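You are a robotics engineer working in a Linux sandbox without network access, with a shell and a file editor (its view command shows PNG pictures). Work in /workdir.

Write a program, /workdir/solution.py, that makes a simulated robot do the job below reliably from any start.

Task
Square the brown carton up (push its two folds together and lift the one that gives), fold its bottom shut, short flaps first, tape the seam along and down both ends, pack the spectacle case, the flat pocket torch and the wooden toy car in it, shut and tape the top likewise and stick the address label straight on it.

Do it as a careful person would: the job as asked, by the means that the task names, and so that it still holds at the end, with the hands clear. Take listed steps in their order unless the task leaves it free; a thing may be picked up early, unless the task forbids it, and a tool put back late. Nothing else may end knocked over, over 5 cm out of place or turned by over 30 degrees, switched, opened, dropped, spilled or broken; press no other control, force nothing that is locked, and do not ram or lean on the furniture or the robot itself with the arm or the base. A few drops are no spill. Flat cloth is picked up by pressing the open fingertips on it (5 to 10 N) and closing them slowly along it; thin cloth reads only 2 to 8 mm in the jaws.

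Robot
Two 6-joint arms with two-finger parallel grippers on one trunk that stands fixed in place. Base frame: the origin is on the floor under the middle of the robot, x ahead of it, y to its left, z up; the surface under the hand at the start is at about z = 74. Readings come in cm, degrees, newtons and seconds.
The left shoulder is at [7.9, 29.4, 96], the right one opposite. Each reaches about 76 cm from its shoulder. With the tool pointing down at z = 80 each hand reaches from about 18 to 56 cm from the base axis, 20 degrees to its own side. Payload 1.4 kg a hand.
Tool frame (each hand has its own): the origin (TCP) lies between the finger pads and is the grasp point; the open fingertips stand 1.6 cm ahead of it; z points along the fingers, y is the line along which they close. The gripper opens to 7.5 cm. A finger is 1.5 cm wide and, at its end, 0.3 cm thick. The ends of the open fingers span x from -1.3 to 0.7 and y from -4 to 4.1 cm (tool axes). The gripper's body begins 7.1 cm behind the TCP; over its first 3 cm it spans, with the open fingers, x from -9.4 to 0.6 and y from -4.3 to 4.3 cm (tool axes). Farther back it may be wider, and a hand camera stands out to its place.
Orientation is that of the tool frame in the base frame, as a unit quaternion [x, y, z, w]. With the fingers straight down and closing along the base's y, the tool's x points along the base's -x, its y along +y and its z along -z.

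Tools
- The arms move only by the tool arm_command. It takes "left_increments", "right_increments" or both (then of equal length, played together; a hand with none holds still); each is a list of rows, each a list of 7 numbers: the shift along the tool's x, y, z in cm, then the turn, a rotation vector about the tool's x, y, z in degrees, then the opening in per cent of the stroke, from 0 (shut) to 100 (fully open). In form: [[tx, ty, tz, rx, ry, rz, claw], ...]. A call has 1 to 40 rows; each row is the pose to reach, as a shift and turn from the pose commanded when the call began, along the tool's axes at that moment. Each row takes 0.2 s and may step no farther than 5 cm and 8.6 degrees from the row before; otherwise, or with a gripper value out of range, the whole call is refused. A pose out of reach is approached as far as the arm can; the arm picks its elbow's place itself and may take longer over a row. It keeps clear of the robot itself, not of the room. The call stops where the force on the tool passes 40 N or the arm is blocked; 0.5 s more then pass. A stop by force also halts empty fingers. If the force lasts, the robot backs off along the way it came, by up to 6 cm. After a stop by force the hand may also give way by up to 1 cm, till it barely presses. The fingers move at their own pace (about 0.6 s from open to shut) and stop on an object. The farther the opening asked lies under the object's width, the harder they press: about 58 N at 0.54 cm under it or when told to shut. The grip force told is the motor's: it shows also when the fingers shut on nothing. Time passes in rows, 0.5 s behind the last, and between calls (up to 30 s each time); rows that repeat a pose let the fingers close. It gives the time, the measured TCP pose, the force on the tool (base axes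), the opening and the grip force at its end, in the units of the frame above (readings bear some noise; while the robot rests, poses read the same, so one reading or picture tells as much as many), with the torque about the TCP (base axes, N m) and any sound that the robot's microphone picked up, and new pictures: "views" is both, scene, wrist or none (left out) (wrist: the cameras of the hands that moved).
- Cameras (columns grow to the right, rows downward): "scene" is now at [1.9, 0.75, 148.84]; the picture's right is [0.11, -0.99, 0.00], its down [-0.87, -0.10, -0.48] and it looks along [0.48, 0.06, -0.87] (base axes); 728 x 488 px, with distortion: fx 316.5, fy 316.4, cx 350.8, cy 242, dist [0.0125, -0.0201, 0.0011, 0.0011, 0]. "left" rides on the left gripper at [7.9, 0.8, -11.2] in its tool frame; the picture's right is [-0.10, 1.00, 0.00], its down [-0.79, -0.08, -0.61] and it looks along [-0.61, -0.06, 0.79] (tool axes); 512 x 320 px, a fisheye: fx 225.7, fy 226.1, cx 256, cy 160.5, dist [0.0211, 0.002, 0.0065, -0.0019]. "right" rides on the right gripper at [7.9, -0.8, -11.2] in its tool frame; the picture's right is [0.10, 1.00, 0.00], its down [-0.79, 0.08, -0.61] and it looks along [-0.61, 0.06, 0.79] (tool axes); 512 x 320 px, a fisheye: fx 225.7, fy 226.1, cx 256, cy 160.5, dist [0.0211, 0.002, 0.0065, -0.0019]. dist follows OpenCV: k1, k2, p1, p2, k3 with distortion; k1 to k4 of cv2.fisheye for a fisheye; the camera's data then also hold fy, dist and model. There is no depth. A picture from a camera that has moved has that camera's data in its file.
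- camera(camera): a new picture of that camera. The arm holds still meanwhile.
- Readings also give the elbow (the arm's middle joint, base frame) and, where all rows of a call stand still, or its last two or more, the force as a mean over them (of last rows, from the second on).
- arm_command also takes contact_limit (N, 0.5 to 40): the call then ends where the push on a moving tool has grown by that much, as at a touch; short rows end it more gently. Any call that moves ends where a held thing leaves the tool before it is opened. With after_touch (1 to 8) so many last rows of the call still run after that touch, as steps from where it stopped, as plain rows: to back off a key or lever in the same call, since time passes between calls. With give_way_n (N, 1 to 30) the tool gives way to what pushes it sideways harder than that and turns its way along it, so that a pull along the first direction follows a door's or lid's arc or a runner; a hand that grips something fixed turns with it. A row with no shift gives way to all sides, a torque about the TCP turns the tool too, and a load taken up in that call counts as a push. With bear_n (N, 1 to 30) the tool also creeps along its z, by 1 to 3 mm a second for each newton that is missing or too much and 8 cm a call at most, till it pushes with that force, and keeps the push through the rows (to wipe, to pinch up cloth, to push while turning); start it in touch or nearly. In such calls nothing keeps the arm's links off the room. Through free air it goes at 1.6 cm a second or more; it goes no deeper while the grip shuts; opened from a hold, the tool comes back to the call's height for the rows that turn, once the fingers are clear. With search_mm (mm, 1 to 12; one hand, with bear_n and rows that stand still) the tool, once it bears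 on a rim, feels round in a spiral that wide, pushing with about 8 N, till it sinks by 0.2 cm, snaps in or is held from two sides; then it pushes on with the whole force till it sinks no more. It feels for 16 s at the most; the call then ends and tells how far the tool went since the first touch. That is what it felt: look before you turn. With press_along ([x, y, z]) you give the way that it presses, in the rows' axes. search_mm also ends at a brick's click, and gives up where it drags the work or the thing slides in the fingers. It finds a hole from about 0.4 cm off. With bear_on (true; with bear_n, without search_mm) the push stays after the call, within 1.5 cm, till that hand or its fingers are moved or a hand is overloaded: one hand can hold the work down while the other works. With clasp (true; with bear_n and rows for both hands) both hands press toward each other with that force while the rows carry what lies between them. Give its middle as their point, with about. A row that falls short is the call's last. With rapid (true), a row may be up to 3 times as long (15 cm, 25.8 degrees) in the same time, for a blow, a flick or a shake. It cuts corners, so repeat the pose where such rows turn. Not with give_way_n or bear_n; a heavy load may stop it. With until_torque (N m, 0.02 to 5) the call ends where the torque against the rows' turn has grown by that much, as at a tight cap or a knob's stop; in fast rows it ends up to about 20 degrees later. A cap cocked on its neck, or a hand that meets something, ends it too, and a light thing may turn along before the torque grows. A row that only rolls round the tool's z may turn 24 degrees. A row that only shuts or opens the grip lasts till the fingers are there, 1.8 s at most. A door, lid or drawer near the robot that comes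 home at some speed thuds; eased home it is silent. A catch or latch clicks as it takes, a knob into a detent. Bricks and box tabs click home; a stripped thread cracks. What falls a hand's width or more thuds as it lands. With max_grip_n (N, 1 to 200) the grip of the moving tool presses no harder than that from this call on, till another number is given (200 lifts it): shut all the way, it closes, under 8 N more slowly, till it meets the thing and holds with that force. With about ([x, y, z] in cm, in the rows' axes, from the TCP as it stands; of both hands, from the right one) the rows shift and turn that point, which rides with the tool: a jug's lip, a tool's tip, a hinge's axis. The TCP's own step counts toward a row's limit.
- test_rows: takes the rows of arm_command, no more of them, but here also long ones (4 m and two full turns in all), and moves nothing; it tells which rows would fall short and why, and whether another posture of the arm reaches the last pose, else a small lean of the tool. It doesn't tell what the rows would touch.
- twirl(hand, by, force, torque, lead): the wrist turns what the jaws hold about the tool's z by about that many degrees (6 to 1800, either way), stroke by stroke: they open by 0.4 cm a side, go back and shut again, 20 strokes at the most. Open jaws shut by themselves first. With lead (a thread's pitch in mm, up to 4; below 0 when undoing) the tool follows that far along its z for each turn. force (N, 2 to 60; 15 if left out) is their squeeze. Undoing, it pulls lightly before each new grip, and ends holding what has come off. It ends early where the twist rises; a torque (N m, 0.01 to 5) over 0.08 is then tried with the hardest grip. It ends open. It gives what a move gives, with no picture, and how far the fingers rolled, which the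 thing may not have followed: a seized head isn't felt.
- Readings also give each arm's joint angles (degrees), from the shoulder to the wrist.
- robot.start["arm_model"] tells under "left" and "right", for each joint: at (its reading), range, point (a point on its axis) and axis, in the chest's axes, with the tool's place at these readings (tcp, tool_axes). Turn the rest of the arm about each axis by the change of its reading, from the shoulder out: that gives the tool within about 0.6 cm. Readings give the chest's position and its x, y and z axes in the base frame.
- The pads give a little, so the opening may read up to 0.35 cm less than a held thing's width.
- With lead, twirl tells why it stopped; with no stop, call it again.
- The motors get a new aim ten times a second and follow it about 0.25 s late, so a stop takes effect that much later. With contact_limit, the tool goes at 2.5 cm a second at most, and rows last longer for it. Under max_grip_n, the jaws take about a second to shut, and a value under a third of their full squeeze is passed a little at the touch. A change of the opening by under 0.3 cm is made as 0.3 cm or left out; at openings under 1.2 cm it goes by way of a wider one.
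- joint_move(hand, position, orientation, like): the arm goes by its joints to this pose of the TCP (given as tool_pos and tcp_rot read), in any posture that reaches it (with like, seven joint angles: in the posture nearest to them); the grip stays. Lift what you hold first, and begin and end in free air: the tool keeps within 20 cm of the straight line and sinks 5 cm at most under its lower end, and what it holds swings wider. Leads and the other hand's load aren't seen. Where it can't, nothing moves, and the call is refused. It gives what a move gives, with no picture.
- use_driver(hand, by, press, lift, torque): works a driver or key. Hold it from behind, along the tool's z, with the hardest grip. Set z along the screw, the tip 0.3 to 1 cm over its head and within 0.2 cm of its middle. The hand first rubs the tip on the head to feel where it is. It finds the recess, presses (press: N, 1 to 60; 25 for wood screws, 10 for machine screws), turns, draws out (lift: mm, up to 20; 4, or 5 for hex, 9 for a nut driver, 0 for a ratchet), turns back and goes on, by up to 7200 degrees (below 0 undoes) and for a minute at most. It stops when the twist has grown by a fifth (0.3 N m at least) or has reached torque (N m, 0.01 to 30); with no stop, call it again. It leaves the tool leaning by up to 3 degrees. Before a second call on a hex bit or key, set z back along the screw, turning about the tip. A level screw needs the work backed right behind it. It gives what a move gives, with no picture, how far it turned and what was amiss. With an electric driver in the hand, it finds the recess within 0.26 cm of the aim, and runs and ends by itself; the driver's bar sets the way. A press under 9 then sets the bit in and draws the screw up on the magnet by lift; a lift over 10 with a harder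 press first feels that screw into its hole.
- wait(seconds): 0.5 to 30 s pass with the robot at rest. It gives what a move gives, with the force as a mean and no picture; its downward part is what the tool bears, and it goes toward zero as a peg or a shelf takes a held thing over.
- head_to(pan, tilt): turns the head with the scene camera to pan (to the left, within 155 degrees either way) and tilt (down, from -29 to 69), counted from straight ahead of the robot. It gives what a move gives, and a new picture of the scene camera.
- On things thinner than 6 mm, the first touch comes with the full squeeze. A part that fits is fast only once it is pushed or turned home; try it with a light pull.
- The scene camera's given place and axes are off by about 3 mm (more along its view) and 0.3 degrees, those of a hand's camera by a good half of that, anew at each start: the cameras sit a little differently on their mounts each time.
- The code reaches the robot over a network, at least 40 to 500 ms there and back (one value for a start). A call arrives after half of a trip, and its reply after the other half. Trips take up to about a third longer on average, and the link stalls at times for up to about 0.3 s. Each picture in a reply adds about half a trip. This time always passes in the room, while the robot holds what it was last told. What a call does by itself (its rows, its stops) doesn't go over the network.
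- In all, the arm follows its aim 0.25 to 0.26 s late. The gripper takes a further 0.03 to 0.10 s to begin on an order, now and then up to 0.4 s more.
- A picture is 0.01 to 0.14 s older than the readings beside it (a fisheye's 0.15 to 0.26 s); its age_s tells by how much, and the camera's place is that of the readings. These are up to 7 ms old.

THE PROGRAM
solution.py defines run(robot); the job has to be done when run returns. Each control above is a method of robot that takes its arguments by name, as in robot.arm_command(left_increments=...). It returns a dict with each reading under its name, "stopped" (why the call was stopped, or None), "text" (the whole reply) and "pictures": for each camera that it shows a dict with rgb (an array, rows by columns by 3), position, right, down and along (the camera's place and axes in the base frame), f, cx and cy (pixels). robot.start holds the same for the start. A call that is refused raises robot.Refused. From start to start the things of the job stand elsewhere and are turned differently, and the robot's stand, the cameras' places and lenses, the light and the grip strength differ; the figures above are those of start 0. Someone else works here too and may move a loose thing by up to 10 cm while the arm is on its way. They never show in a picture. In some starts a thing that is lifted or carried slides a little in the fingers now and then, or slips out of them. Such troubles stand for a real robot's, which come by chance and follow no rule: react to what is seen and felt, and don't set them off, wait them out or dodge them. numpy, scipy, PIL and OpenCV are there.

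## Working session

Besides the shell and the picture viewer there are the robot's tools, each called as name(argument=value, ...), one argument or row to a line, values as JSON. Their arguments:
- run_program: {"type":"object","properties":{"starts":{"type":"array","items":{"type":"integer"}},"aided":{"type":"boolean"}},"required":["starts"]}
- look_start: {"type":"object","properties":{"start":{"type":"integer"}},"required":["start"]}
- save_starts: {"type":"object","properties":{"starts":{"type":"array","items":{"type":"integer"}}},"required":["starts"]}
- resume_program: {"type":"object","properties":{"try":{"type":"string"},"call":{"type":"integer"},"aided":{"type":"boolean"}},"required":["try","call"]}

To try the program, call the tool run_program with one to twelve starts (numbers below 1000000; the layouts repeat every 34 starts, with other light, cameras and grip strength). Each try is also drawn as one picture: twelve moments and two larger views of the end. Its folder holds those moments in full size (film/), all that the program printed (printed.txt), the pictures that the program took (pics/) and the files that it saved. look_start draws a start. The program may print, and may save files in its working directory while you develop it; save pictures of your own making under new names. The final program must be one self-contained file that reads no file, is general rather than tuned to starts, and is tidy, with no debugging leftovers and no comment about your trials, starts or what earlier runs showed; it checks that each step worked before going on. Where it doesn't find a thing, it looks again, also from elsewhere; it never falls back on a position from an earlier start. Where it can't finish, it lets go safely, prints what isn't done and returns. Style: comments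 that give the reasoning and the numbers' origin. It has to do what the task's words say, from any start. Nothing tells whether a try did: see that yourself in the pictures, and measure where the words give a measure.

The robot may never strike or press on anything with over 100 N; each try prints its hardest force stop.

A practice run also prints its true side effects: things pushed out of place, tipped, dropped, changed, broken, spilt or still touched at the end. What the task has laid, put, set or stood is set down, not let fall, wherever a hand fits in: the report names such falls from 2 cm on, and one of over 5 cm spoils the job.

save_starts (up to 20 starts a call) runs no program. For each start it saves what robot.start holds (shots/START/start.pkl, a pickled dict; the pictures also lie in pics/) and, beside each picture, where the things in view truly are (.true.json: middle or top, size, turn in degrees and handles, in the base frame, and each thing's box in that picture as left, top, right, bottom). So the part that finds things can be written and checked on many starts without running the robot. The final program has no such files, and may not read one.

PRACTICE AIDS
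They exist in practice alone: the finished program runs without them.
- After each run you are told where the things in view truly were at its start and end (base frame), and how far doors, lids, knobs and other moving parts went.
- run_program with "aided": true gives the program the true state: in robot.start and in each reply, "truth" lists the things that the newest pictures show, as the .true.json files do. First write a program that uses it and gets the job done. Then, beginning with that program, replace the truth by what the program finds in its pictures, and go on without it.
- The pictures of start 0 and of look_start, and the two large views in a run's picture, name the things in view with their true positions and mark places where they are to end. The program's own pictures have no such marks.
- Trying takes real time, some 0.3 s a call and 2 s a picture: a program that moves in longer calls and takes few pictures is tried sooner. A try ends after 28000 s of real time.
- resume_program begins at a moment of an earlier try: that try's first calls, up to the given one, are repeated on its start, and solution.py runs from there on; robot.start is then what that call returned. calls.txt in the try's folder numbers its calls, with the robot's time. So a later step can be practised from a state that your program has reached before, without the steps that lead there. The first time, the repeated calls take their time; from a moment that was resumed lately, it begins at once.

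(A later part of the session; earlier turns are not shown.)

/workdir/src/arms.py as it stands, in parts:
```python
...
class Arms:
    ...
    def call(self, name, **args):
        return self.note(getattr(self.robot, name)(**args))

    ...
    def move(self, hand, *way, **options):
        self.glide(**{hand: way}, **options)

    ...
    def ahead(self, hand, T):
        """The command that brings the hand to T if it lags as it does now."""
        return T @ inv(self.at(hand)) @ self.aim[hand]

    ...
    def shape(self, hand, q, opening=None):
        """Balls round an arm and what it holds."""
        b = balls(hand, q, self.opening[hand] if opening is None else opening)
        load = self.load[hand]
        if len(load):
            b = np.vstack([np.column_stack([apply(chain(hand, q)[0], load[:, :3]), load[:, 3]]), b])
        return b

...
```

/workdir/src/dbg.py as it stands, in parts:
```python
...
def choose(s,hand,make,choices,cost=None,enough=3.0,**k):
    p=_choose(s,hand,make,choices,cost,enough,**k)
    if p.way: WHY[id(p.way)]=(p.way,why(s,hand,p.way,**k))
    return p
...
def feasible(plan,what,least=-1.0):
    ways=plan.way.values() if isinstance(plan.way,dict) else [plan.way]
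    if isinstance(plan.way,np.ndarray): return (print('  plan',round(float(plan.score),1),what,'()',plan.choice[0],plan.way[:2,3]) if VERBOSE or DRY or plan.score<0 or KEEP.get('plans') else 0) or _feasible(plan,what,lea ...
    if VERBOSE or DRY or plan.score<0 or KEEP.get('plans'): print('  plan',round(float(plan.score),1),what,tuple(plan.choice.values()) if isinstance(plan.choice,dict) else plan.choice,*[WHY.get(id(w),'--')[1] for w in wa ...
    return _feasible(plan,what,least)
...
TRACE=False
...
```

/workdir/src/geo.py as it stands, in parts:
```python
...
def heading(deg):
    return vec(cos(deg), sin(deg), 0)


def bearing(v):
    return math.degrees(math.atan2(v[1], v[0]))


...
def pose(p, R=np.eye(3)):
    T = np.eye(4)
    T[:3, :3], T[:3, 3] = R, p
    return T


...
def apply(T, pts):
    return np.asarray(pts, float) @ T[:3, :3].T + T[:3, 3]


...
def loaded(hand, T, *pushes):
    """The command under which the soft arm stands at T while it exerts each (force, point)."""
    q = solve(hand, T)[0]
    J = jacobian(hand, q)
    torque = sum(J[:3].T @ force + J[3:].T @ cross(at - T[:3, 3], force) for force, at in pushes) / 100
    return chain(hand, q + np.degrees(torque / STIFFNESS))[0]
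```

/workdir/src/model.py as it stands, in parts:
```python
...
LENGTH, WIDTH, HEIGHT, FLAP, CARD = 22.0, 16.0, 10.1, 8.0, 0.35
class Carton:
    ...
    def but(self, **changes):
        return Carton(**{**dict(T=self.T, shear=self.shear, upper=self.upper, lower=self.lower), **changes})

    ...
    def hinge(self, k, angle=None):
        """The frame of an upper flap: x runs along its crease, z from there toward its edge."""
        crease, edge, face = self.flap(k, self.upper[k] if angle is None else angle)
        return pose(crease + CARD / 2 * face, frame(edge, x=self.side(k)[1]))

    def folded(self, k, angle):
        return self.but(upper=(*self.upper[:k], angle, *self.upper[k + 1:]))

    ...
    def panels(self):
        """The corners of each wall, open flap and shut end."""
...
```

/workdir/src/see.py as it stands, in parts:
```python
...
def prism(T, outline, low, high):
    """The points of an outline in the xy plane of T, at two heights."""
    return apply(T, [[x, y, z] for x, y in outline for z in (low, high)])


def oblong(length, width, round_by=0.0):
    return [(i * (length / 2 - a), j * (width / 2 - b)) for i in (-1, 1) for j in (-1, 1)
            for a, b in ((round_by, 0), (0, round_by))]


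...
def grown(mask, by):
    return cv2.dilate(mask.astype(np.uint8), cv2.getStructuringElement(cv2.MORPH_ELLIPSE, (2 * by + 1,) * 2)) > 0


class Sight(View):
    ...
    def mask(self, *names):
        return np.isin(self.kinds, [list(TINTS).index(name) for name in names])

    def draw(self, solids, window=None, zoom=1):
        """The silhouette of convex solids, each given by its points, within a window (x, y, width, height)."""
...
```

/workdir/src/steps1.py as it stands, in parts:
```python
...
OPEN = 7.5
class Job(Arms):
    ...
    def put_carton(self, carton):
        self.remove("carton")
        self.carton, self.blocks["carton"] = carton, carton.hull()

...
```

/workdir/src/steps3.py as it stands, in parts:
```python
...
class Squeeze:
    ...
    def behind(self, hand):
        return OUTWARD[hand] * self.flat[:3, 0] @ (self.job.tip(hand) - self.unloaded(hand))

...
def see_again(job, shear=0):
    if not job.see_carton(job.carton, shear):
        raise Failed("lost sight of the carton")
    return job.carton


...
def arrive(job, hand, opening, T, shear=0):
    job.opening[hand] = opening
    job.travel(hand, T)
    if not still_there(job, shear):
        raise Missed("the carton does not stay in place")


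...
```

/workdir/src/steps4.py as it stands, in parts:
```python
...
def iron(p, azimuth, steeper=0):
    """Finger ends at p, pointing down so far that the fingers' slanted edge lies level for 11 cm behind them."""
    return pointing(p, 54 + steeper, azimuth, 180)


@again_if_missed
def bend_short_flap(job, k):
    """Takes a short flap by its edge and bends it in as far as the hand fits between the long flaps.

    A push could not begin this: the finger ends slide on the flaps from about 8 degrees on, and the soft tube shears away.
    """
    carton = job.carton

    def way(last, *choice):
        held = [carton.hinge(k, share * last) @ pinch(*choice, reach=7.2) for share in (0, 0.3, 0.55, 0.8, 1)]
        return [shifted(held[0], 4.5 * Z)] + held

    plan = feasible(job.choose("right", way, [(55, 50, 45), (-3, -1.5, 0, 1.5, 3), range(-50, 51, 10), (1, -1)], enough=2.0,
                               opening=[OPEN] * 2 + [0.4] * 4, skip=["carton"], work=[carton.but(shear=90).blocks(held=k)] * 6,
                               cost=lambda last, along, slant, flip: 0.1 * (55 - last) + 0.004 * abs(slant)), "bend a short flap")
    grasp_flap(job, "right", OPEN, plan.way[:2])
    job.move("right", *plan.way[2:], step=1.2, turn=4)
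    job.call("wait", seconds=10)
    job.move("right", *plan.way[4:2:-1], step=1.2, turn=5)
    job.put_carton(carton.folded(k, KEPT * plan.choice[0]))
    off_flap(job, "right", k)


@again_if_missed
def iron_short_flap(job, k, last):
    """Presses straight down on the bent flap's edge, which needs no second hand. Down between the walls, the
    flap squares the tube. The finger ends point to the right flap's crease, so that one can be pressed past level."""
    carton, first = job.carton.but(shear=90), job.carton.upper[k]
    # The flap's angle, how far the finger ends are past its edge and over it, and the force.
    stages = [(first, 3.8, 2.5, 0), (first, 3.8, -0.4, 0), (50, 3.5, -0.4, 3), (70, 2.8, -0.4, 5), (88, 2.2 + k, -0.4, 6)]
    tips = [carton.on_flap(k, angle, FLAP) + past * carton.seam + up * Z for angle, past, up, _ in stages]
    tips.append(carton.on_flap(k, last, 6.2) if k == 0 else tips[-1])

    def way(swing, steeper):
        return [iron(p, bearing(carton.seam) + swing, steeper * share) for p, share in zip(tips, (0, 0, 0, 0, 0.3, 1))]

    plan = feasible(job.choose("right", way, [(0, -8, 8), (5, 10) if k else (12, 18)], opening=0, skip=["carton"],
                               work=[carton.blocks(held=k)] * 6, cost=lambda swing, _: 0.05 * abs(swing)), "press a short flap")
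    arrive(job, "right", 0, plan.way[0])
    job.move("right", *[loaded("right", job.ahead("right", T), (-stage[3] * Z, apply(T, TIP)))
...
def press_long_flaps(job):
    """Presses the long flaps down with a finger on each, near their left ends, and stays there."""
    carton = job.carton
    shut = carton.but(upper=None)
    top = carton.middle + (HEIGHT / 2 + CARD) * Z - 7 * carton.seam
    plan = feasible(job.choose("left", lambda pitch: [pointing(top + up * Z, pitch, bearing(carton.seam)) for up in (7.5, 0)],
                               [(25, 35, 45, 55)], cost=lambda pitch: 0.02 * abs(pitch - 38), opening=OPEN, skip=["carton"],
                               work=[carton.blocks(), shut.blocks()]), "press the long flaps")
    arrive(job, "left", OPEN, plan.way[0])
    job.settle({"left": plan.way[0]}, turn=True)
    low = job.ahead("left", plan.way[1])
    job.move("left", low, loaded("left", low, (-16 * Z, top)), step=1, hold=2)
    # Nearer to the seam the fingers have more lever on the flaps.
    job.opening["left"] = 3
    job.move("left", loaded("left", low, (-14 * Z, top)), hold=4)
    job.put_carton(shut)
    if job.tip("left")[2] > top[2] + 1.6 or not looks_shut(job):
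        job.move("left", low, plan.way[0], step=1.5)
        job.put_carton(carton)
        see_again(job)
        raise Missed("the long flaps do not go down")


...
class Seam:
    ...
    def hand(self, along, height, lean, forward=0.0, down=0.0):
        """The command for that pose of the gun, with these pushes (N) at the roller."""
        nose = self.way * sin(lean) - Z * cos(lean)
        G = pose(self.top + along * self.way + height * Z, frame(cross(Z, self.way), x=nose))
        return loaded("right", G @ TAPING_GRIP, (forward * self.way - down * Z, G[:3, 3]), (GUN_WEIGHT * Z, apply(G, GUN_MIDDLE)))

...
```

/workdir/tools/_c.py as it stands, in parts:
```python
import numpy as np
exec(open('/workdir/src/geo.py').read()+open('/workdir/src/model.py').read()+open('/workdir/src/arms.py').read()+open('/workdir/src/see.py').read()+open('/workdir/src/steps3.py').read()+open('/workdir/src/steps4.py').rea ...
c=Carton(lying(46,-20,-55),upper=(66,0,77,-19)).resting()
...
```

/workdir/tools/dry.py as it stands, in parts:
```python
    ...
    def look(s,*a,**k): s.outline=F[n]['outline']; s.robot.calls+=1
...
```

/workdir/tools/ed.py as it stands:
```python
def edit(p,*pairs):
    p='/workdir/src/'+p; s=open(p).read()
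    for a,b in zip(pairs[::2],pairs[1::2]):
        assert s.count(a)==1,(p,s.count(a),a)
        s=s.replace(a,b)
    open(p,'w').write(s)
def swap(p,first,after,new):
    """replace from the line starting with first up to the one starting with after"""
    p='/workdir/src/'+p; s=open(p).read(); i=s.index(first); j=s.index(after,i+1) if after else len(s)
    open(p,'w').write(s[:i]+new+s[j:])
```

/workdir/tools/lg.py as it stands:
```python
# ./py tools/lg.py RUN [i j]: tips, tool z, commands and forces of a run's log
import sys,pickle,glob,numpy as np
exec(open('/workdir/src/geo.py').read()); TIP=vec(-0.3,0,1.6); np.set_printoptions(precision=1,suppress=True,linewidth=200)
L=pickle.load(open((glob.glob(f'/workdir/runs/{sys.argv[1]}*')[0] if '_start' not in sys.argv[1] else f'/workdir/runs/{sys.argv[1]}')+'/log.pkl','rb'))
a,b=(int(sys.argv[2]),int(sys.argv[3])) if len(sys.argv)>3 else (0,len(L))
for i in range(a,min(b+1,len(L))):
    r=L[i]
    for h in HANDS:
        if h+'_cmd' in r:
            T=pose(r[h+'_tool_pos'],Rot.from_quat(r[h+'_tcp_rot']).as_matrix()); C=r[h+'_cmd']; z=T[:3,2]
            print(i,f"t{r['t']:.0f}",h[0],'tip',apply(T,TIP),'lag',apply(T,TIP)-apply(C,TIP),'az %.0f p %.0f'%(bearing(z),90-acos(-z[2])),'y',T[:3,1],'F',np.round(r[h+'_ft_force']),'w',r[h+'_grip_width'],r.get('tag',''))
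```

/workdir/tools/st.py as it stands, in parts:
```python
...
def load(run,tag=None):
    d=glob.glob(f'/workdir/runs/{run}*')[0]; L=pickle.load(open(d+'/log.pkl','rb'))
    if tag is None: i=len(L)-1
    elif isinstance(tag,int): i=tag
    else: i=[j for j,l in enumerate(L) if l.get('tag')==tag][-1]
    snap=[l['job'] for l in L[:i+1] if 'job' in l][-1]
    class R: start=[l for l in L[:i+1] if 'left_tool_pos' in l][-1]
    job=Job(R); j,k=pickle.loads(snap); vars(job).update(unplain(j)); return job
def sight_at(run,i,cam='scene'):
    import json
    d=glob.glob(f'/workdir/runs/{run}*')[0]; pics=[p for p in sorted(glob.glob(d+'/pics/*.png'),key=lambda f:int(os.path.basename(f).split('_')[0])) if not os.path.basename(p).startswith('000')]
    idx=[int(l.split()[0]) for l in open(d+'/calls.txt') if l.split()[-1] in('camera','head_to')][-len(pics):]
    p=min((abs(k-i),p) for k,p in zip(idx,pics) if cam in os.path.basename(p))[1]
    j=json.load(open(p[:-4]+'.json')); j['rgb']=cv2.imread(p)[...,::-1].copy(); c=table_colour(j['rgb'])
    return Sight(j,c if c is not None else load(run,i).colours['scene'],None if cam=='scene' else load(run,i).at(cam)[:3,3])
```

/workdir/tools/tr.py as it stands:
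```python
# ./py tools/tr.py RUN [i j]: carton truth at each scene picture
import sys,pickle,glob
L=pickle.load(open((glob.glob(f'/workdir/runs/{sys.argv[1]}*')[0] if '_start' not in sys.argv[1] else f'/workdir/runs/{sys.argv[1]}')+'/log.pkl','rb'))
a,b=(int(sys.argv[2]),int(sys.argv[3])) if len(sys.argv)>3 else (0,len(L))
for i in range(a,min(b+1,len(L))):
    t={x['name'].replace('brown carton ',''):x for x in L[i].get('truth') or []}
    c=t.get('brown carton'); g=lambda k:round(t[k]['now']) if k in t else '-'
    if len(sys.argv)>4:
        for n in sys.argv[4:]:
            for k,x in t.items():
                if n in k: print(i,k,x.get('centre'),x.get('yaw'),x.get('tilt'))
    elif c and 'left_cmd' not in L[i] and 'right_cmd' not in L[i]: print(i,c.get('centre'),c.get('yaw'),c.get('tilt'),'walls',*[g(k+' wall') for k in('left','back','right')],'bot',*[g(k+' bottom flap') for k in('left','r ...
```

View /tmp/m.png

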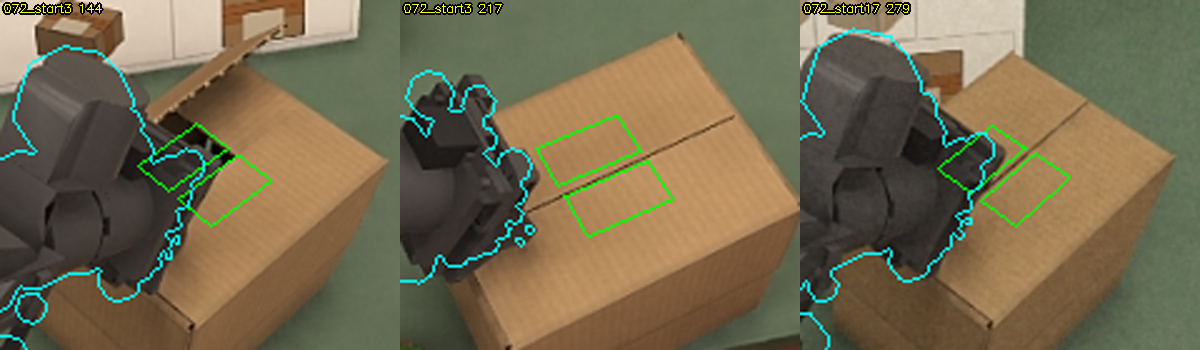

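```bash
cd /workdir
cat > /tmp/e.py <<'E'
exec(open('/workdir/tools/ed.py').read())
swap('steps4.py','@again_if_missed\ndef iron_long_flaps','@again_if_missed\ndef press_long_flaps','''@again_if_missed
def iron_long_flaps(job):
    """Presses both long flaps level for a while, so that they stay far enough in for the finger ends of one hand.

    Open and turned by 15 degrees to the seam, the slanted edges of the fingers reach 5 cm to either side of it.
    The far flap, which the short ones push on, stands a little farther out.
    """
    carton = job.carton
    level = carton.middle + (HEIGHT / 2 + CARD) * Z + 0.4 * carton.across

    def way(swing, along):
        forward = heading(bearing(carton.seam) + swing)
        return [iron(level + along * carton.seam + 5.3 * forward + up * Z, bearing(forward)) for up in (8.2, 6.5, 3.5, 0.1)]

    plan = feasible(job.choose("right", way, [(-22, -18, -15, -12, 12, 15, 18), (-3, 0, 3)], opening=OPEN, skip=["carton"], enough=1.0,
                               cost=lambda swing, along: 0.03 * abs(along) - 0.06 * abs(swing)), "press the long flaps")
    arrive(job, "right", OPEN, plan.way[0])
    job.move("right", *[loaded("right", job.ahead("right", T), (-force * Z, T[:3, 3] + level - plan.way[-1][:3, 3]))
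                        for T, force in zip(plan.way[1:], (0, 6, 16))], step=1.2)
    job.call("wait", seconds=12)
    job.move("right", *plan.way[::-1], step=1.5)
    job.put_carton(carton.folded(1, 48).folded(3, 48))
    see_again(job)


def looks_shut(job):
    """A far flap that stands up leaves the dark inside in view, and a near one juts out beyond the carton's end."""
    carton, sight = see_again(job), job.look()
    body, card = sight.draw(carton.panels()) > 0, sight.mask("card")
    inside = sight.draw([prism(carton.T @ pose(2.2 * Y), oblong(6.5, 3.4), *[HEIGHT / 2 + CARD] * 2)]) > 0
    inside &= ~sight.behind(job.body("left"), 0.2)
    dark = sight.light < np.percentile(sight.light[card & body], 80) - 1.0
    beyond = sight.draw([apply(carton.hinge(3, 48), [[x, 0, z] for x in (0, LENGTH / 2) for z in (0, FLAP)])]) > 0
    beyond &= ~grown(body, 4)
    if TRACE: print("   dark", (dark & inside).sum(), inside.sum(), "jut", (card & beyond).sum(), beyond.sum())
    return (dark & inside).sum() <= 0.25 * inside.sum() and (card & beyond).sum() <= 0.4 * beyond.sum()


''')
edit('steps4.py','''        job.move("left", low, plan.way[0], step=1.5)
        job.put_carton(carton)''','''        job.move("left", low, plan.way[0], step=1.5)
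        job.put_carton(carton)''')
E
./py /tmp/e.py && ./build e40 && cat > /tmp/a.py <<'E'
exec(open('/workdir/tools/st.py').read()); TRACE=1
for run,i in (('072_start3',144),('072_start3',217),('072_start17',279),('072_start3',129)):
    job=load(run,i); s=sight_at(run,i); job.look=lambda:s; job.carton=job.carton.but(upper=None); see_again=lambda j:j.carton; print(run,i,looks_shut(job))
E
./py /tmp/a.py; LIM=0.3 timeout 570 ./py tools/dry.py 2>&1 | cut -c1-230 | tail -70
```

```text
   dark 98 183 jut 0 209
072_start3 144 False
   dark 0 652 jut 0 113
072_start3 217 True
   dark 0 141 jut 0 200
072_start17 279 True
   dark 413 514 jut 169 201
072_start3 129 False
reach the carton's folds l label@7 r own@5 => 2:-0.4 22:-0.5 
reach the carton's folds l label@7 r tape gun@1 => 4:-0.3 
move the flat pocket torch None -  => 5:-99.0 
FAILED Failed('found no way to move the flat pocket torch') 1236', 'take_good:1193', 'take:1123', 'plan:1232'] => 5 
reach the carton's folds l own@2 r own@5 => 6:-1.3 
move the flat pocket torch  => 8:0.0 32:-1.0 
hold the short flaps r q5@2 => 8:0.2 8:0.2 14:0.2 14:0.2 18:0.2 18:0.2 
stand the carton up l own@0 => 9:-0.3 22:-0.5 25:-0.3 31:-0.5 33:-0.3 
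take a long flap l own@0 => 9:-0.1 12:-0.1 22:-0.1 25:-0.1 31:0.1 33:-0.1 
reach the carton's folds l label@5 r own@5 => 12:-0.6 
stand the carton up l q3@0 => 12:-0.9 
hold the short flaps r mate@1 => 12:0.1 12:0.1 31:-0.7 
take a long flap l own@4 => 12:0.2 
reach the carton's folds l wooden toy car@7 r own@5 => 23:0.2 
move the tape gun r reach@0 => 23:0.2 
reach the carton's folds l label@7 r reach@0 => 25:-1.6 
margin left draw_tape => 31:-2.3 31:-1.3 31:-2.4 
margin left park => 31:-1.4 
reach the carton's folds l own@0 r q3@0 => 33:-0.3 
```

run_program(
  starts=[0,1,3,8,17,20,22],
  aided=true,
)

```text
start 0: the program ran to its end; ended at 359 s after 140 calls; force stops 1, the hardest at 46 N; side effects: lost carton back bottom is still touched; lost carton front bottom is still touched; picture: runs/074_start0/film.png
truly, at the start (base frame, cm): brown carton middle [37.0, -12.0, 74.2], turned -90.0 degrees; spectacle case middle [32.8, 26.2, 75.7], turned -44.0 degrees; brown carton inside top [32.5, -12.0, 82.3], turned -90.0 degrees; flat pocket torch middle [51.1, 25.9, 75.5], turned 157.0 degrees; wooden toy car middle [27.4, 6.9, 75.9], turned -165.0 degrees; address label middle [56.5, 13.0, 81.5], turned -90.0 degrees; brown carton left bottom flap middle [28.3, -9.0, 74.8], turned to 0.0 degrees (shut 90.0, open 0.0); brown carton front bottom flap middle [27.9, -12.0, 74.2], turned to 0.0 degrees (shut 90.0, open 0.0); brown carton left wall middle [37.0, -9.0, 74.8], turned to 2.0 degrees (shut 90.0, open 0.0); brown carton back bottom flap middle [27.9, -28.0, 75.1], turned to 0.0 degrees (shut 90.0, open 0.0); label feeder middle [59.1, 13.0, 77.7], turned -90.0 degrees; brown carton left top flap middle [45.7, -9.0, 74.8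], turned to 0.0 degrees (shut 90.0, open 0.0); brown carton back wall middle [37.0, -28.0, 75.1], turned to 178.0 degrees (shut 90.0, open 0.0); brown carton front top flap middle [46.1, -12.0, 74.2], turned to 0.0 degrees (shut 90.0, open 0.0); brown carton back top flap middle [46.1, -28.0, 75.1], turned to 0.0 degrees (shut 90.0, open 0.0)
truly, at the end (base frame, cm): brown carton middle [41.3, -28.9, 87.1], turned -46.0 degrees; spectacle case middle [32.8, 26.2, 75.7], turned -44.0 degrees; brown carton inside top [47.1, -23.3, 91.6], turned -46.0 degrees; flat pocket torch middle [51.1, 25.9, 75.5], turned 157.0 degrees; wooden toy car middle [27.4, 6.9, 75.9], turned -165.0 degrees; address label middle [56.5, 13.0, 81.5], turned -90.0 degrees; brown carton front bottom flap middle [43.8, -26.5, 94.3], turned to 59.6 degrees (shut 90.0, open 0.0); brown carton right bottom flap middle [52.1, -28.4, 91.9], turned to 88.3 degrees (shut 90.0, open 0.0); brown carton back bottom flap middle [50.5, -20.2, 94.0], turned to 64.5 degrees (shut 90.0, open 0.0); brown carton right wall middle [55.0, -31.3, 87.1], turned to 89.6 degrees (shut 90.0, open 0.0); brown carton left bottom flap middle [42.2, -18.2, 92.0], turned to 88.0 degrees (shut 90.0, open 0.0); brown carton back wall middle [53.1, -17.6, 87.1], turned to 90.4 degrees (shut 90.0, open 0.0); brown carton left wall middle [39.4, -15.2, 87.1], turned to 89.6 degrees (shut 90.0, open 0.0); brown carton front top flap middle [41.3, -28.9, 78.0], turned to 0.5 degrees (shut 90.0, open 0.0); brown carton back top flap middle [53.1, -17.6, 78.0], turned to 0.2 degrees (shut 90.0, open 0.0); brown carton left top flap middle [39.4, -15.2, 78.4], turned to -0.8 degrees (shut 90.0, open 0.0)
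truly, parts that move: brown carton left bottom flap turns from 90 (shut) to 0 (open) degrees: 0 at the start, 0 to 98.9 on the way, 88 at the end; brown carton front bottom flap turns from 90 (shut) to 0 (open) degrees: 0 at the start, -38.3 to 72.9 on the way, 59.6 at the end; brown carton left wall turns from 90 (shut) to 0 (open) degrees: 2 at the start, 2 to 131.7 on the way, 89.6 at the end; brown carton back bottom flap turns from 90 (shut) to 0 (open) degrees: 0 at the start, -11.4 to 71.5 on the way, 64.5 at the end; brown carton left top flap turns from 90 (shut) to 0 (open) degrees: 0 at the start, -0.9 to 0 on the way, -0.8 at the end; brown carton back wall turns from 90 (shut) to 0 (open) degrees: 178 at the start, 48.3 to 178 on the way, 90.4 at the end; brown carton front top flap turns from 90 (shut) to 0 (open) degrees: 0 at the start, -5.7 to 3.1 on the way, 0.5 at the end; brown carton back top flap turns from 90 (shut) to 0 (open) degrees: 0 at the start, -0.2 to 2 on the way, 0.2 at the end

start 1: the program ran to its end; ended at 29 s after 13 calls; force stops 1, the hardest at 50 N; side effects: lost specs is still touched; lost torch is still touched; picture: runs/074_start1/film.png
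truly, at the start (base frame, cm): brown carton middle [49.8, -10.0, 74.2], turned -83.0 degrees; spectacle case middle [57.0, 23.7, 75.7], turned -165.0 degrees; brown carton inside top [45.4, -10.5, 82.3], turned -83.0 degrees; flat pocket torch middle [46.6, 11.4, 75.5], turned -27.0 degrees; wooden toy car middle [31.8, 3.1, 75.9], turned -92.0 degrees; address label middle [66.5, 7.7, 81.5], turned -64.0 degrees; brown carton front bottom flap middle [40.7, -11.1, 74.2], turned to 0.0 degrees (shut 90.0, open 0.0); brown carton back bottom flap middle [42.6, -26.9, 75.1], turned to 0.0 degrees (shut 90.0, open 0.0); brown carton left bottom flap middle [40.8, -8.0, 74.8], turned to 0.0 degrees (shut 90.0, open 0.0); brown carton back wall middle [51.7, -25.9, 75.1], turned to 178.0 degrees (shut 90.0, open 0.0); brown carton left wall middle [49.4, -7.0, 74.8], turned to 2.0 degrees (shut 90.0, open 0.0); brown carton front top flap middle [58.9, -8.9, 74.2], turned to 0.0 degrees (shut 90.0, open 0.0); brown carton left top flap middle [58.1, -6.0, 74.8], turned to 0.0 degrees (shut 90.0, open 0.0); brown carton back top flap middle [60.7, -24.8, 75.1], turned to 0.0 degrees (shut 90.0, open 0.0); label feeder middle [68.9, 8.9, 77.7], turned -64.0 degrees; blue tape gun middle [45.8, -54.8, 76.9], turned 24.0 degrees
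truly, at the end (base frame, cm): brown carton middle [49.8, -10.0, 74.2], turned -83.0 degrees; spectacle case middle [48.0, 21.0, 75.7], turned -165.0 degrees; brown carton inside top [45.4, -10.5, 82.3], turned -83.0 degrees; flat pocket torch middle [43.0, 18.1, 78.9], turned -31.0 degrees; wooden toy car middle [31.8, 3.1, 75.9], turned -92.0 degrees; brown carton left wall middle [49.4, -7.0, 74.8], turned to 2.0 degrees (shut 90.0, open 0.0); brown carton left bottom flap middle [40.8, -8.0, 74.8], turned to 0.0 degrees (shut 90.0, open 0.0); label feeder middle [68.9, 8.9, 77.7], turned -64.0 degrees; brown carton left top flap middle [58.1, -6.0, 74.8], turned to 0.0 degrees (shut 90.0, open 0.0); brown carton front bottom flap middle [40.7, -11.1, 74.2], turned to 0.0 degrees (shut 90.0, open 0.0); brown carton front top flap middle [58.9, -8.9, 74.2], turned to 0.0 degrees (shut 90.0, open 0.0)
truly, parts that move: brown carton front bottom flap turns from 90 (shut) to 0 (open) degrees: 0 at the start, 0 to 0 on the way, 0 at the end; brown carton back bottom flap turns from 90 (shut) to 0 (open) degrees: 0 at the start, 0 to 0 on the way, 0 at the end; brown carton left bottom flap turns from 90 (shut) to 0 (open) degrees: 0 at the start, 0 to 0 on the way, 0 at the end; brown carton back wall turns from 90 (shut) to 0 (open) degrees: 178 at the start, 178 to 178 on the way, 178 at the end; brown carton left wall turns from 90 (shut) to 0 (open) degrees: 2 at the start, 2 to 2 on the way, 2 at the end; brown carton front top flap turns from 90 (shut) to 0 (open) degrees: 0 at the start, 0 to 0 on the way, 0 at the end; brown carton left top flap turns from 90 (shut) to 0 (open) degrees: 0 at the start, 0 to 0 on the way, 0 at the end; brown carton back top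 flap turns from 90 (shut) to 0 (open) degrees: 0 at the start, 0 to 0 on the way, 0 at the end

start 3: the program ran to its end; ended at 785 s after 341 calls; force stops 0; side effects: none; picture: runs/074_start3/film.png
truly, at the start (base frame, cm): brown carton middle [47.0, -17.0, 74.2], turned -90.0 degrees; spectacle case middle [41.6, 19.4, 75.7], turned -20.0 degrees; brown carton inside top [42.5, -17.0, 82.3], turned -90.0 degrees; flat pocket torch middle [54.1, 8.8, 75.5], turned -91.0 degrees; wooden toy car middle [31.1, 7.2, 75.9], turned 86.0 degrees; address label middle [66.5, 8.0, 81.5], turned -90.0 degrees; brown carton front bottom flap middle [37.9, -17.0, 74.2], turned to 0.0 degrees (shut 90.0, open 0.0); brown carton left bottom flap middle [38.3, -14.0, 74.8], turned to 0.0 degrees (shut 90.0, open 0.0); brown carton back bottom flap middle [37.9, -33.0, 75.1], turned to 0.0 degrees (shut 90.0, open 0.0); brown carton left wall middle [47.0, -14.0, 74.8], turned to 2.0 degrees (shut 90.0, open 0.0); brown carton back wall middle [47.0, -33.0, 75.1], turned to 178.0 degrees (shut 90.0, open 0.0); brown carton left top flap middle [55.7, -14.0, 74.8], turned to 0.0 degrees (shut 90.0, open 0.0); brown carton front top flap middle [56.1, -17.0, 74.2], turned to 0.0 degrees (shut 90.0, open 0.0); brown carton back top flap middle [56.1, -33.0, 75.1], turned to 0.0 degrees (shut 90.0, open 0.0)
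truly, at the end (base frame, cm): brown carton middle [40.8, -28.0, 87.1], turned -52.0 degrees; spectacle case middle [41.6, 19.4, 75.7], turned -20.0 degrees; brown carton inside top [47.3, -23.1, 91.6], turned -52.0 degrees; flat pocket torch middle [54.1, 8.8, 75.5], turned -91.0 degrees; wooden toy car middle [34.1, 11.5, 75.9], turned 59.0 degrees
truly, parts that move: brown carton front bottom flap turns from 90 (shut) to 0 (open) degrees: 0 at the start, -39.4 to 90.3 on the way, 90.2 at the end; brown carton left bottom flap turns from 90 (shut) to 0 (open) degrees: 0 at the start, 0 to 90 on the way, 90 at the end; brown carton back bottom flap turns from 90 (shut) to 0 (open) degrees: 0 at the start, -13.6 to 90.3 on the way, 90.3 at the end; brown carton left wall turns from 90 (shut) to 0 (open) degrees: 2 at the start, 2 to 131.1 on the way, 89.4 at the end; brown carton back wall turns from 90 (shut) to 0 (open) degrees: 178 at the start, 48.9 to 178 on the way, 90.6 at the end; brown carton left top flap turns from 90 (shut) to 0 (open) degrees: 0 at the start, -1.1 to 0 on the way, -0.9 at the end; brown carton front top flap turns from 90 (shut) to 0 (open) degrees: 0 at the start, -0.2 to 7.5 on the way, 1.7 at the end; brown carton back top flap turns from 90 (shut) to 0 (open) degrees: 0 at the start, -6.4 to 1.8 on the way, -1.2 at the end

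start 8: the program ran to its end; ended at 183 s after 78 calls; force stops 1, the hardest at 40 N; side effects: none; picture: runs/074_start8/film.png
truly, at the start (base frame, cm): brown carton middle [52.0, -17.0, 74.2], turned -90.0 degrees; spectacle case middle [45.7, 24.6, 75.7], turned 23.0 degrees; brown carton inside top [47.5, -17.0, 82.3], turned -90.0 degrees; flat pocket torch middle [55.4, -1.6, 75.5], turned -163.0 degrees; wooden toy car middle [50.3, 13.2, 75.9], turned -11.0 degrees; address label middle [71.5, 8.0, 81.5], turned -90.0 degrees; brown carton left bottom flap middle [43.3, -14.0, 74.8], turned to 0.0 degrees (shut 90.0, open 0.0); brown carton front bottom flap middle [42.9, -17.0, 74.2], turned to 0.0 degrees (shut 90.0, open 0.0); brown carton back bottom flap middle [42.9, -33.0, 75.1], turned to 0.0 degrees (shut 90.0, open 0.0); brown carton left wall middle [52.0, -14.0, 74.8], turned to 2.0 degrees (shut 90.0, open 0.0); brown carton back wall middle [52.0, -33.0, 75.1], turned to 178.0 degrees (shut 90.0, open 0.0); brown carton left top flap middle [60.7, -14.0, 74.8], turned to 0.0 degrees (shut 90.0, open 0.0); brown carton front top flap middle [61.1, -17.0, 74.2], turned to 0.0 degrees (shut 90.0, open 0.0); brown carton back top flap middle [61.1, -33.0, 75.1], turned to 0.0 degrees (shut 90.0, open 0.0)
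truly, at the end (base frame, cm): brown carton middle [39.5, -27.4, 87.1], turned -56.0 degrees; spectacle case middle [45.7, 24.6, 75.7], turned 23.0 degrees; brown carton inside top [46.3, -22.8, 91.6], turned -56.0 degrees; flat pocket torch middle [40.0, 3.6, 75.5], turned -150.0 degrees; wooden toy car middle [50.3, 13.2, 75.9], turned -11.0 degrees; address label middle [71.5, 8.0, 81.5], turned -90.0 degrees; brown carton front bottom flap middle [39.6, -27.3, 96.3], turned to 1.0 degrees (shut 90.0, open 0.0); brown carton front top flap middle [39.6, -27.3, 78.0], turned to 1.2 degrees (shut 90.0, open 0.0)
truly, parts that move: brown carton left bottom flap turns from 90 (shut) to 0 (open) degrees: 0 at the start, -7.2 to 0.1 on the way, -1.4 at the end; brown carton front bottom flap turns from 90 (shut) to 0 (open) degrees: 0 at the start, 0 to 4.4 on the way, 1 at the end; brown carton back bottom flap turns from 90 (shut) to 0 (open) degrees: 0 at the start, -15.5 to 0 on the way, -2.6 at the end; brown carton left wall turns from 90 (shut) to 0 (open) degrees: 2 at the start, 2 to 128.3 on the way, 89.7 at the end; brown carton back wall turns from 90 (shut) to 0 (open) degrees: 178 at the start, 51.7 to 178 on the way, 90.3 at the end; brown carton left top flap turns from 90 (shut) to 0 (open) degrees: 0 at the start, -2.7 to 0 on the way, -1.4 at the end; brown carton front top flap turns from 90 (shut) to 0 (open) degrees: 0 at the start, 0 to 7.5 on the way, 1.2 at the end; brown carton back top flap turns from 90 (shut) to 0 (open) degrees: 0 at the start, -0.1 to 0.3 on the way, 0.3 at the end

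start 17: the program ran to its end; ended at 475 s after 194 calls; force stops 1, the hardest at 59 N; side effects: lost carton front bottom is still touched; lost carton back bottom is still touched; picture: runs/074_start17/film.png
truly, at the start (base frame, cm): brown carton middle [38.9, -14.5, 74.2], turned -73.0 degrees; spectacle case middle [38.2, 25.8, 75.7], turned -132.0 degrees; brown carton inside top [34.6, -15.8, 82.3], turned -73.0 degrees; flat pocket torch middle [45.1, 8.0, 75.5], turned 57.0 degrees; wooden toy car middle [31.4, 5.1, 75.9], turned -76.0 degrees; address label middle [54.1, 25.2, 81.5], turned -127.0 degrees; brown carton left bottom flap middle [29.6, -14.2, 74.8], turned to 0.0 degrees (shut 90.0, open 0.0); brown carton front bottom flap middle [30.1, -17.2, 74.2], turned to 0.0 degrees (shut 90.0, open 0.0); brown carton left wall middle [38.0, -11.6, 74.8], turned to 2.0 degrees (shut 90.0, open 0.0); brown carton left top flap middle [46.4, -9.1, 74.8], turned to 0.0 degrees (shut 90.0, open 0.0); brown carton front top flap middle [47.6, -11.9, 74.2], turned to 0.0 degrees (shut 90.0, open 0.0); brown carton back bottom flap middle [34.7, -32.5, 75.1], turned to 0.0 degrees (shut 90.0, open 0.0); brown carton back wall middle [43.5, -29.8, 75.1], turned to 178.0 degrees (shut 90.0, open 0.0); brown carton back top flap middle [52.2, -27.2, 75.1], turned to 0.0 degrees (shut 90.0, open 0.0); label feeder middle [56.1, 23.6, 77.7], turned -127.0 degrees; blue tape gun middle [42.6, -52.7, 76.9], turned 10.0 degrees
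truly, at the end (base frame, cm): brown carton middle [40.8, -28.8, 87.1], turned -49.0 degrees; spectacle case middle [38.2, 25.8, 75.7], turned -132.0 degrees; brown carton inside top [47.0, -23.4, 91.6], turned -49.0 degrees; flat pocket torch middle [45.1, 8.0, 75.5], turned 57.0 degrees; wooden toy car middle [30.9, 12.0, 75.9], turned -151.0 degrees; address label middle [54.1, 25.2, 81.5], turned -127.0 degrees; brown carton right bottom flap middle [51.6, -28.9, 92.0], turned to 88.0 degrees (shut 90.0, open 0.0); brown carton front bottom flap middle [43.3, -26.5, 94.4], turned to 57.1 degrees (shut 90.0, open 0.0); brown carton back bottom flap middle [50.5, -20.5, 94.2], turned to 60.2 degrees (shut 90.0, open 0.0); brown carton right wall middle [54.3, -31.9, 87.1], turned to 89.7 degrees (shut 90.0, open 0.0); brown carton left bottom flap middle [42.4, -18.1, 92.0], turned to 87.8 degrees (shut 90.0, open 0.0); brown carton back wall middle [53.2, -18.2, 87.1], turned to 90.3 degrees (shut 90.0, open 0.0); brown carton front top flap middle [41.0, -28.5, 78.0], turned to 4.6 degrees (shut 90.0, open 0.0); brown carton left wall middle [39.7, -14.9, 87.1], turned to 89.7 degrees (shut 90.0, open 0.0); brown carton left top flap middle [39.7, -14.9, 78.4], turned to -0.8 degrees (shut 90.0, open 0.0); carton leaflet middle [78.9, -14.1, 87.3], turned -96.0 degrees
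truly, parts that move: brown carton left bottom flap turns from 90 (shut) to 0 (open) degrees: 0 at the start, 0 to 94.7 on the way, 87.8 at the end; brown carton front bottom flap turns from 90 (shut) to 0 (open) degrees: 0 at the start, -38.7 to 74.3 on the way, 57.1 at the end; brown carton left wall turns from 90 (shut) to 0 (open) degrees: 2 at the start, 2 to 130.5 on the way, 89.7 at the end; brown carton left top flap turns from 90 (shut) to 0 (open) degrees: 0 at the start, -0.8 to 0 on the way, -0.8 at the end; brown carton front top flap turns from 90 (shut) to 0 (open) degrees: 0 at the start, -1.8 to 4.7 on the way, 4.6 at the end; brown carton back bottom flap turns from 90 (shut) to 0 (open) degrees: 0 at the start, -14 to 75.9 on the way, 60.2 at the end; brown carton back wall turns from 90 (shut) to 0 (open) degrees: 178 at the start, 49.5 to 178 on the way, 90.3 at the end; brown carton back top flap turns from 90 (shut) to 0 (open) degrees: 0 at the start, -0.2 to 1.2 on the way, -0.1 at the end

start 20: the program ran to its end; ended at 821 s after 360 calls; force stops 0; side effects: none; picture: runs/074_start20/film.png
truly, at the start (base frame, cm): brown carton middle [47.2, -10.7, 74.2], turned -68.0 degrees; spectacle case middle [44.3, 32.7, 75.7], turned 171.0 degrees; brown carton inside top [43.0, -12.4, 82.3], turned -68.0 degrees; flat pocket torch middle [54.4, 11.1, 75.5], turned 144.0 degrees; wooden toy car middle [40.5, 12.3, 75.9], turned 93.0 degrees; address label middle [67.2, 21.6, 81.5], turned -82.0 degrees; brown carton left bottom flap middle [37.9, -11.2, 74.8], turned to 0.0 degrees (shut 90.0, open 0.0); brown carton front bottom flap middle [38.7, -14.2, 74.2], turned to 0.0 degrees (shut 90.0, open 0.0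); brown carton left wall middle [46.0, -7.9, 74.8], turned to 2.0 degrees (shut 90.0, open 0.0); brown carton back bottom flap middle [44.8, -28.9, 75.1], turned to 0.0 degrees (shut 90.0, open 0.0); brown carton left top flap middle [54.1, -4.6, 74.8], turned to 0.0 degrees (shut 90.0, open 0.0); brown carton front top flap middle [55.6, -7.2, 74.2], turned to 0.0 degrees (shut 90.0, open 0.0); brown carton back wall middle [53.3, -25.5, 75.1], turned to 178.0 degrees (shut 90.0, open 0.0); brown carton back top flap middle [61.7, -22.0, 75.1], turned to 0.0 degrees (shut 90.0, open 0.0)
truly, at the end (base frame, cm): brown carton middle [38.3, -27.6, 87.1], turned -57.0 degrees; spectacle case middle [44.3, 32.7, 75.7], turned 171.0 degrees; brown carton inside top [45.2, -23.1, 91.6], turned -57.0 degrees; flat pocket torch middle [54.4, 11.1, 75.5], turned 144.0 degrees; wooden toy car middle [35.2, 7.0, 75.9], turned 102.0 degrees; brown carton front bottom flap middle [41.7, -25.4, 92.2], turned to 90.2 degrees (shut 90.0, open 0.0)
truly, parts that move: brown carton left bottom flap turns from 90 (shut) to 0 (open) degrees: 0 at the start, -0.5 to 95 on the way, 90 at the end; brown carton front bottom flap turns from 90 (shut) to 0 (open) degrees: 0 at the start, -36.9 to 90.3 on the way, 90.2 at the end; brown carton left wall turns from 90 (shut) to 0 (open) degrees: 2 at the start, 2 to 128.5 on the way, 89.8 at the end; brown carton back bottom flap turns from 90 (shut) to 0 (open) degrees: 0 at the start, -15.5 to 90.3 on the way, 90.3 at the end; brown carton left top flap turns from 90 (shut) to 0 (open) degrees: 0 at the start, -1 to 0 on the way, -0.9 at the end; brown carton front top flap turns from 90 (shut) to 0 (open) degrees: 0 at the start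, -5.6 to 8.5 on the way, 1.4 at the end; brown carton back wall turns from 90 (shut) to 0 (open) degrees: 178 at the start, 51.5 to 178 on the way, 90.2 at the end; brown carton back top flap turns from 90 (shut) to 0 (open) degrees: 0 at the start, -8.1 to 4 on the way, -1.1 at the end

start 22: the program ran to its end; ended at 560 s after 212 calls; force stops 0; side effects: none; picture: runs/074_start22/film.png
truly, at the start (base frame, cm): brown carton middle [35.2, -26.7, 74.2], turned -87.0 degrees; spectacle case middle [49.2, 10.9, 75.7], turned 88.0 degrees; brown carton inside top [30.7, -27.0, 82.3], turned -87.0 degrees; flat pocket torch middle [44.0, -3.9, 75.5], turned -33.0 degrees; wooden toy car middle [30.1, 5.4, 75.9], turned 115.0 degrees; address label middle [60.7, -11.5, 81.5], turned -64.0 degrees; brown carton left bottom flap middle [26.3, -24.2, 74.8], turned to 0.0 degrees (shut 90.0, open 0.0); brown carton front bottom flap middle [26.1, -27.3, 74.2], turned to 0.0 degrees (shut 90.0, open 0.0); brown carton left wall middle [35.0, -23.7, 74.8], turned to 2.0 degrees (shut 90.0, open 0.0); brown carton left top flap middle [43.7, -23.2, 74.8], turned to 0.0 degrees (shut 90.0, open 0.0); brown carton back bottom flap middle [27.0, -43.2, 75.1], turned to 0.0 degrees (shut 90.0, open 0.0); brown carton front top flap middle [44.3, -26.2, 74.2], turned to 0.0 degrees (shut 90.0, open 0.0); brown carton back wall middle [36.1, -42.7, 75.1], turned to 178.0 degrees (shut 90.0, open 0.0); brown carton back top flap middle [45.2, -42.1, 75.1], turned to 0.0 degrees (shut 90.0, open 0.0); label feeder middle [63.0, -10.3, 77.7], turned -64.0 degrees
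truly, at the end (base frame, cm): brown carton middle [37.3, -20.6, 74.2], turned -96.0 degrees; spectacle case middle [49.2, 10.9, 75.7], turned 88.0 degrees; flat pocket torch middle [37.9, 11.0, 75.5], turned 118.0 degrees; wooden toy car middle [28.3, 22.3, 75.9], turned 92.0 degrees; address label middle [60.7, -11.5, 81.5], turned -64.0 degrees; brown carton back bottom flap middle [26.6, -35.6, 75.1], turned to 0.0 degrees (shut 90.0, open 0.0); brown carton back wall middle [35.7, -36.5, 75.1], turned to 178.0 degrees (shut 90.0, open 0.0)
truly, parts that move: brown carton left bottom flap turns from 90 (shut) to 0 (open) degrees: 0 at the start, 0 to 0 on the way, 0 at the end; brown carton front bottom flap turns from 90 (shut) to 0 (open) degrees: 0 at the start, 0 to 0 on the way, 0 at the end; brown carton left wall turns from 90 (shut) to 0 (open) degrees: 2 at the start, 2 to 2 on the way, 2 at the end; brown carton left top flap turns from 90 (shut) to 0 (open) degrees: 0 at the start, 0 to 0 on the way, 0 at the end; brown carton back bottom flap turns from 90 (shut) to 0 (open) degrees: 0 at the start, 0 to 0 on the way, 0 at the end; brown carton front top flap turns from 90 (shut) to 0 (open) degrees: 0 at the start, 0 to 0 on the way, 0 at the end; brown carton back wall turns from 90 (shut) to 0 (open) degrees: 178 at the start, 178 to 178 on the way, 178 at the end; brown carton back top flap turns from 90 (shut) to 0 (open) degrees: 0 at the start, 0 to 0 on the way, 0 at the end
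```

```bash
cd /workdir && cat show; for s in 0 1 3 8 17 20 22; do echo "## $s"; grep -v "^ *$" runs/074_start$s/printed.txt | grep -v "^   seen" | cut -c1-200 | awk '/^==/{printf "%s%s ", $2, $3; next} {print ""; print}' | grep -v '^$' | tail -9; done
```

```text
#!/bin/bash
# ./show RUN(prefix) [width] [lines]
for d in /workdir/runs/$1*; do echo "## $(basename $d)"; grep -v '^ *$' $d/printed.txt | cut -c1-${2:-170} | tail -${3:-40}; done
## 0
survey#3 square_up#42 stand_up#49 set_square#63 bend_short_flap#72 iron_short_flap#78 bend_short_flap#88 iron_short_flap#94 spread_near_flap#109 
  plan -0.3 hold the short flaps (8, 0, 3) r mate@1=-0.2
hold_short_flaps#112 finish_long_flap#123 finish_long_flap#135 
#139 t356 r [ 47.4 -28.1  97.4] e [-0.4 -2.2  5.9] 9 F [-2. -2.  5.] w 7.44 stopped in row 11 (right hand): the force on the tool passed its limit at 46 N (the readin stopped in row 11 (right hand): t
FAILED Stopped('a move was stopped: stopped in row 11 (right hand): the force on the tool passed its limit at 46 N (the readings are from after the stop); the commanded pose is now the measured one') 
## 1
survey#3 
#12 t26 l [42.8 18.2 78.9] e [-0.5  0.4  3.8] 2 F [ 1. -1. 14.] w 4.97 stopped in row 5 (left hand): the force on the tool passed its limit at 50 N (the readings stopped in row 5 (left hand): the forc
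FAILED Stopped('a move was stopped: stopped in row 5 (left hand): the force on the tool passed its limit at 50 N (the readings are from after the stop); the commanded pose is now the measured one') ['
## 3
   heard 218 snap, rip
   heard 224 snap
draw_tape#226 press_long_flaps#251 
   heard 265 snap
draw_tape#285 press_long_flaps#307 
   heard 324 snap, rip
   heard 330 snap
draw_tape#332 
FAILED Failed('the tape does not cover the seam') ['tape_seam:2075']
## 8
survey#3 movedflat square_up#43 stand_up#50 set_square#67 
  plan -1.7 move the tape gun (0, 30, -21, 1, -18, 0) r reach@0=-0.5
  !! margin 73 right -2.7 [-48.  81. -76.  63.  27. -82.] take
#73 t171 r [ 51.4 -73.9  83.8] e [ 1.1 -0.9  2.3] 5 F [-9.  6. 27.] w 7.44  right hand out of reach, approached as far as the arm can: row 4 (row 4: the arm can't take that pose from this posture; sho
  !! margin 74 right -2.7 [-48.  81. -76.  63.  27. -82.] take
#74 t172 r [ 51.4 -73.   81.9] e [1.1 0.  0.5] 5 F [-4.  7.  8.] w 7.47 stopped in row 1 (right hand): the force on the tool passed its limit at 40 N (the reading stopped in row 1 (right hand): the fo
  plan -4.1 move the tape gun (0, -10, -21, 1, -18, -8) r reach@0=-2.3
FAILED Failed('found no way to move the tape gun') ['ready_gun:1299', 'move_gun:1275', 'take_gun:1249', 'take:1123', 'noted:1247', 'plan:1272']
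## 17
survey#3 movedwooden movedtape square_up#96 stand_up#103 set_square#117 bend_short_flap#126 iron_short_flap#132 bend_short_flap#142 iron_short_flap#148 spread_near_flap#163 hold_short_flaps#166 finish_long_flap#177 finish_long_flap#189 
#193 t471 r [ 48.7 -30.3  97.6] e [-0.1 -1.2  5.7] 5 F [-2.  0.  4.] w 7.46 stopped in row 10 (right hand): the force on the tool passed its limit at 59 N (the readin stopped in row 10 (right hand): t
FAILED Stopped('a move was stopped: stopped in row 10 (right hand): the force on the tool passed its limit at 59 N (the readings are from after the stop); the commanded pose is now the measured one') 
## 20
#277 t647 r [ 32.7  -1.8 108.2] e [ 0.3 -1.3 -0. ] 3 F [ 1. -2. -0.] w 2.19  right hand out of reach, approached as far as the arm can: row 10 (row 10: the arm would meet the other arm; short by 0.5 c
#278 t648 r [ 32.7  -1.8 108.2] e [ 0.8 -2.   1.1] 2 F [ 0. -1. -1.] w 2.19  right hand out of reach, approached as far as the arm can: row 1 (row 1: the arm would meet the other arm; short by 0.6 cm 
   heard 289 snap
draw_tape#290 press_long_flaps#313 
#336 t770 r [ 32.2  -1.5 108.3] e [ 0.1 -0.8 -0. ] 3 F [ 0. -3. -1.] w 2.19  right hand out of reach, approached as far as the arm can: row 11 (row 11: the arm would meet the other arm; short by 0.4 c
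#337 t771 r [ 32.2  -1.5 108.3] e [ 0.6 -1.5  1.1] 2 F [ 0. -2. -1.] w 2.19  right hand out of reach, approached as far as the arm can: row 1 (row 1: the arm would meet the other arm; short by 0.5 cm 
   heard 348 snap
draw_tape#349 
FAILED Failed('the tape does not cover the seam') ['tape_seam:2075']
## 22
#25 t95 l [ 29.8 -13.2  78.5] e [0.  0.  0.3] 0 F [-1.  1.  0.] w 0.0  left hand out of reach, approached as far as the arm can: row 1 (row 1: the arm would meet the robot's body; short by 0.3 cm and 
#25 t95 r [ 33.4 -57.8  76.5] e [-0.1 -0.1  1. ] 0 F [ 0. -1.  1.] w 0.0  left hand out of reach, approached as far as the arm can: row 1 (row 1: the arm would meet the robot's body; short by 0.3 cm a
#26 t96 l [ 29.8 -13.2  78.5] e [0.  0.  0.3] 0 F [1. 1. 1.] w 0.0  left hand out of reach, approached as far as the arm can: row 1 (row 1: the arm would meet the robot's body; short by 0.3 cm and 0.0
#26 t96 r [ 33.4 -57.8  76.2] e [-0.1 -0.1  1. ] 0 F [-2.  1.  1.] w 0.0  left hand out of reach, approached as far as the arm can: row 1 (row 1: the arm would meet the robot's body; short by 0.3 cm a
  plan -0.5 reach the carton's folds ((28, 20, 0, 3), (28, 0, 0, 3)) l label@7=0.1 r own@5=0.6
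  plan -0.5 reach the carton's folds ((28, 20, 0, 3), (28, 0, 0, 3)) l label@7=0.1 r own@5=0.6
  plan -0.5 reach the carton's folds ((28, 20, 0, 3), (28, 0, 0, 3)) l label@7=0.1 r own@5=0.6
movedwooden 
FAILED ValueError('max() iterable argument is empty') ['square_up:1567', 'leave_folds:1463']
```

```bash
cd /workdir && ./py tools/lg.py 074_start0 136 139 | cut -c1-150; for n in "back bottom" "front bottom" "brown carton"; do ./py tools/tr.py 074_start0 137 139 "$n"; done; ./py tools/lg.py 074_start3 140 175 | grep "w 7.4" | grep " r " | cut -c1-150; grep iron_long runs/074_start3/printed.txt; ./py - <<'E'
import cv2,glob,numpy as np
ims=[cv2.imread(sorted(glob.glob(f'/workdir/runs/074_start{s}/film/*.png'))[-1]) for s in (0,17)]
print(ims[0].shape)
f=[cv2.imread(f'/workdir/runs/074_start{s}/film.png') for s in (0,17)]; print(f[0].shape)
cv2.imwrite('/tmp/m.png',f[0][f[0].shape[0]*55//100:])
E
```

```text
136 t346 l tip [  9.4  54.4 102.4] lag [-0.   0.1  0. ] az 82 p 80 y [-1.   0.1 -0. ] F [ 0. -1. -2.] w 2.94 
137 t353 r tip [ 48.7 -27.4 100.6] lag [-0.1  0.  -0.1] az -70 p 54 y [-0.9 -0.3 -0. ] F [-2. -2. -2.] w 7.47 
139 t356 r tip [ 47.5 -28.9  96. ] lag [-0.4 -2.4  6. ] az -75 p 50 y [-0.9 -0.3  0.1] F [-2. -2.  5.] w 7.44 
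137 back bottom flap [51.4, -19.2, 95.6] None None
138 back bottom flap [51.4, -19.2, 95.6] None None
139 back bottom flap [50.4, -20.2, 94.0] None None
137 front bottom flap [41.7, -25.9, 95.5] None None
138 front bottom flap [41.7, -25.9, 95.5] None None
139 front bottom flap [43.7, -26.5, 94.3] None None
137 brown carton [39.7, -27.3, 87.1] -55.0 90
138 brown carton [39.7, -27.3, 87.1] -55.0 90
139 brown carton [41.2, -29.0, 87.1] -46.0 90
141 t317 r tip [ 42.6 -32.9  96.7] lag [-0.1  0.1 -0. ] az -61 p 60 y [ 0.9  0.5 -0. ] F [ 2. -0.  0.] w 7.49 
== iron_long_flaps #185 t440 cpu24
(400, 640, 3)
(1000, 1280, 3)
```

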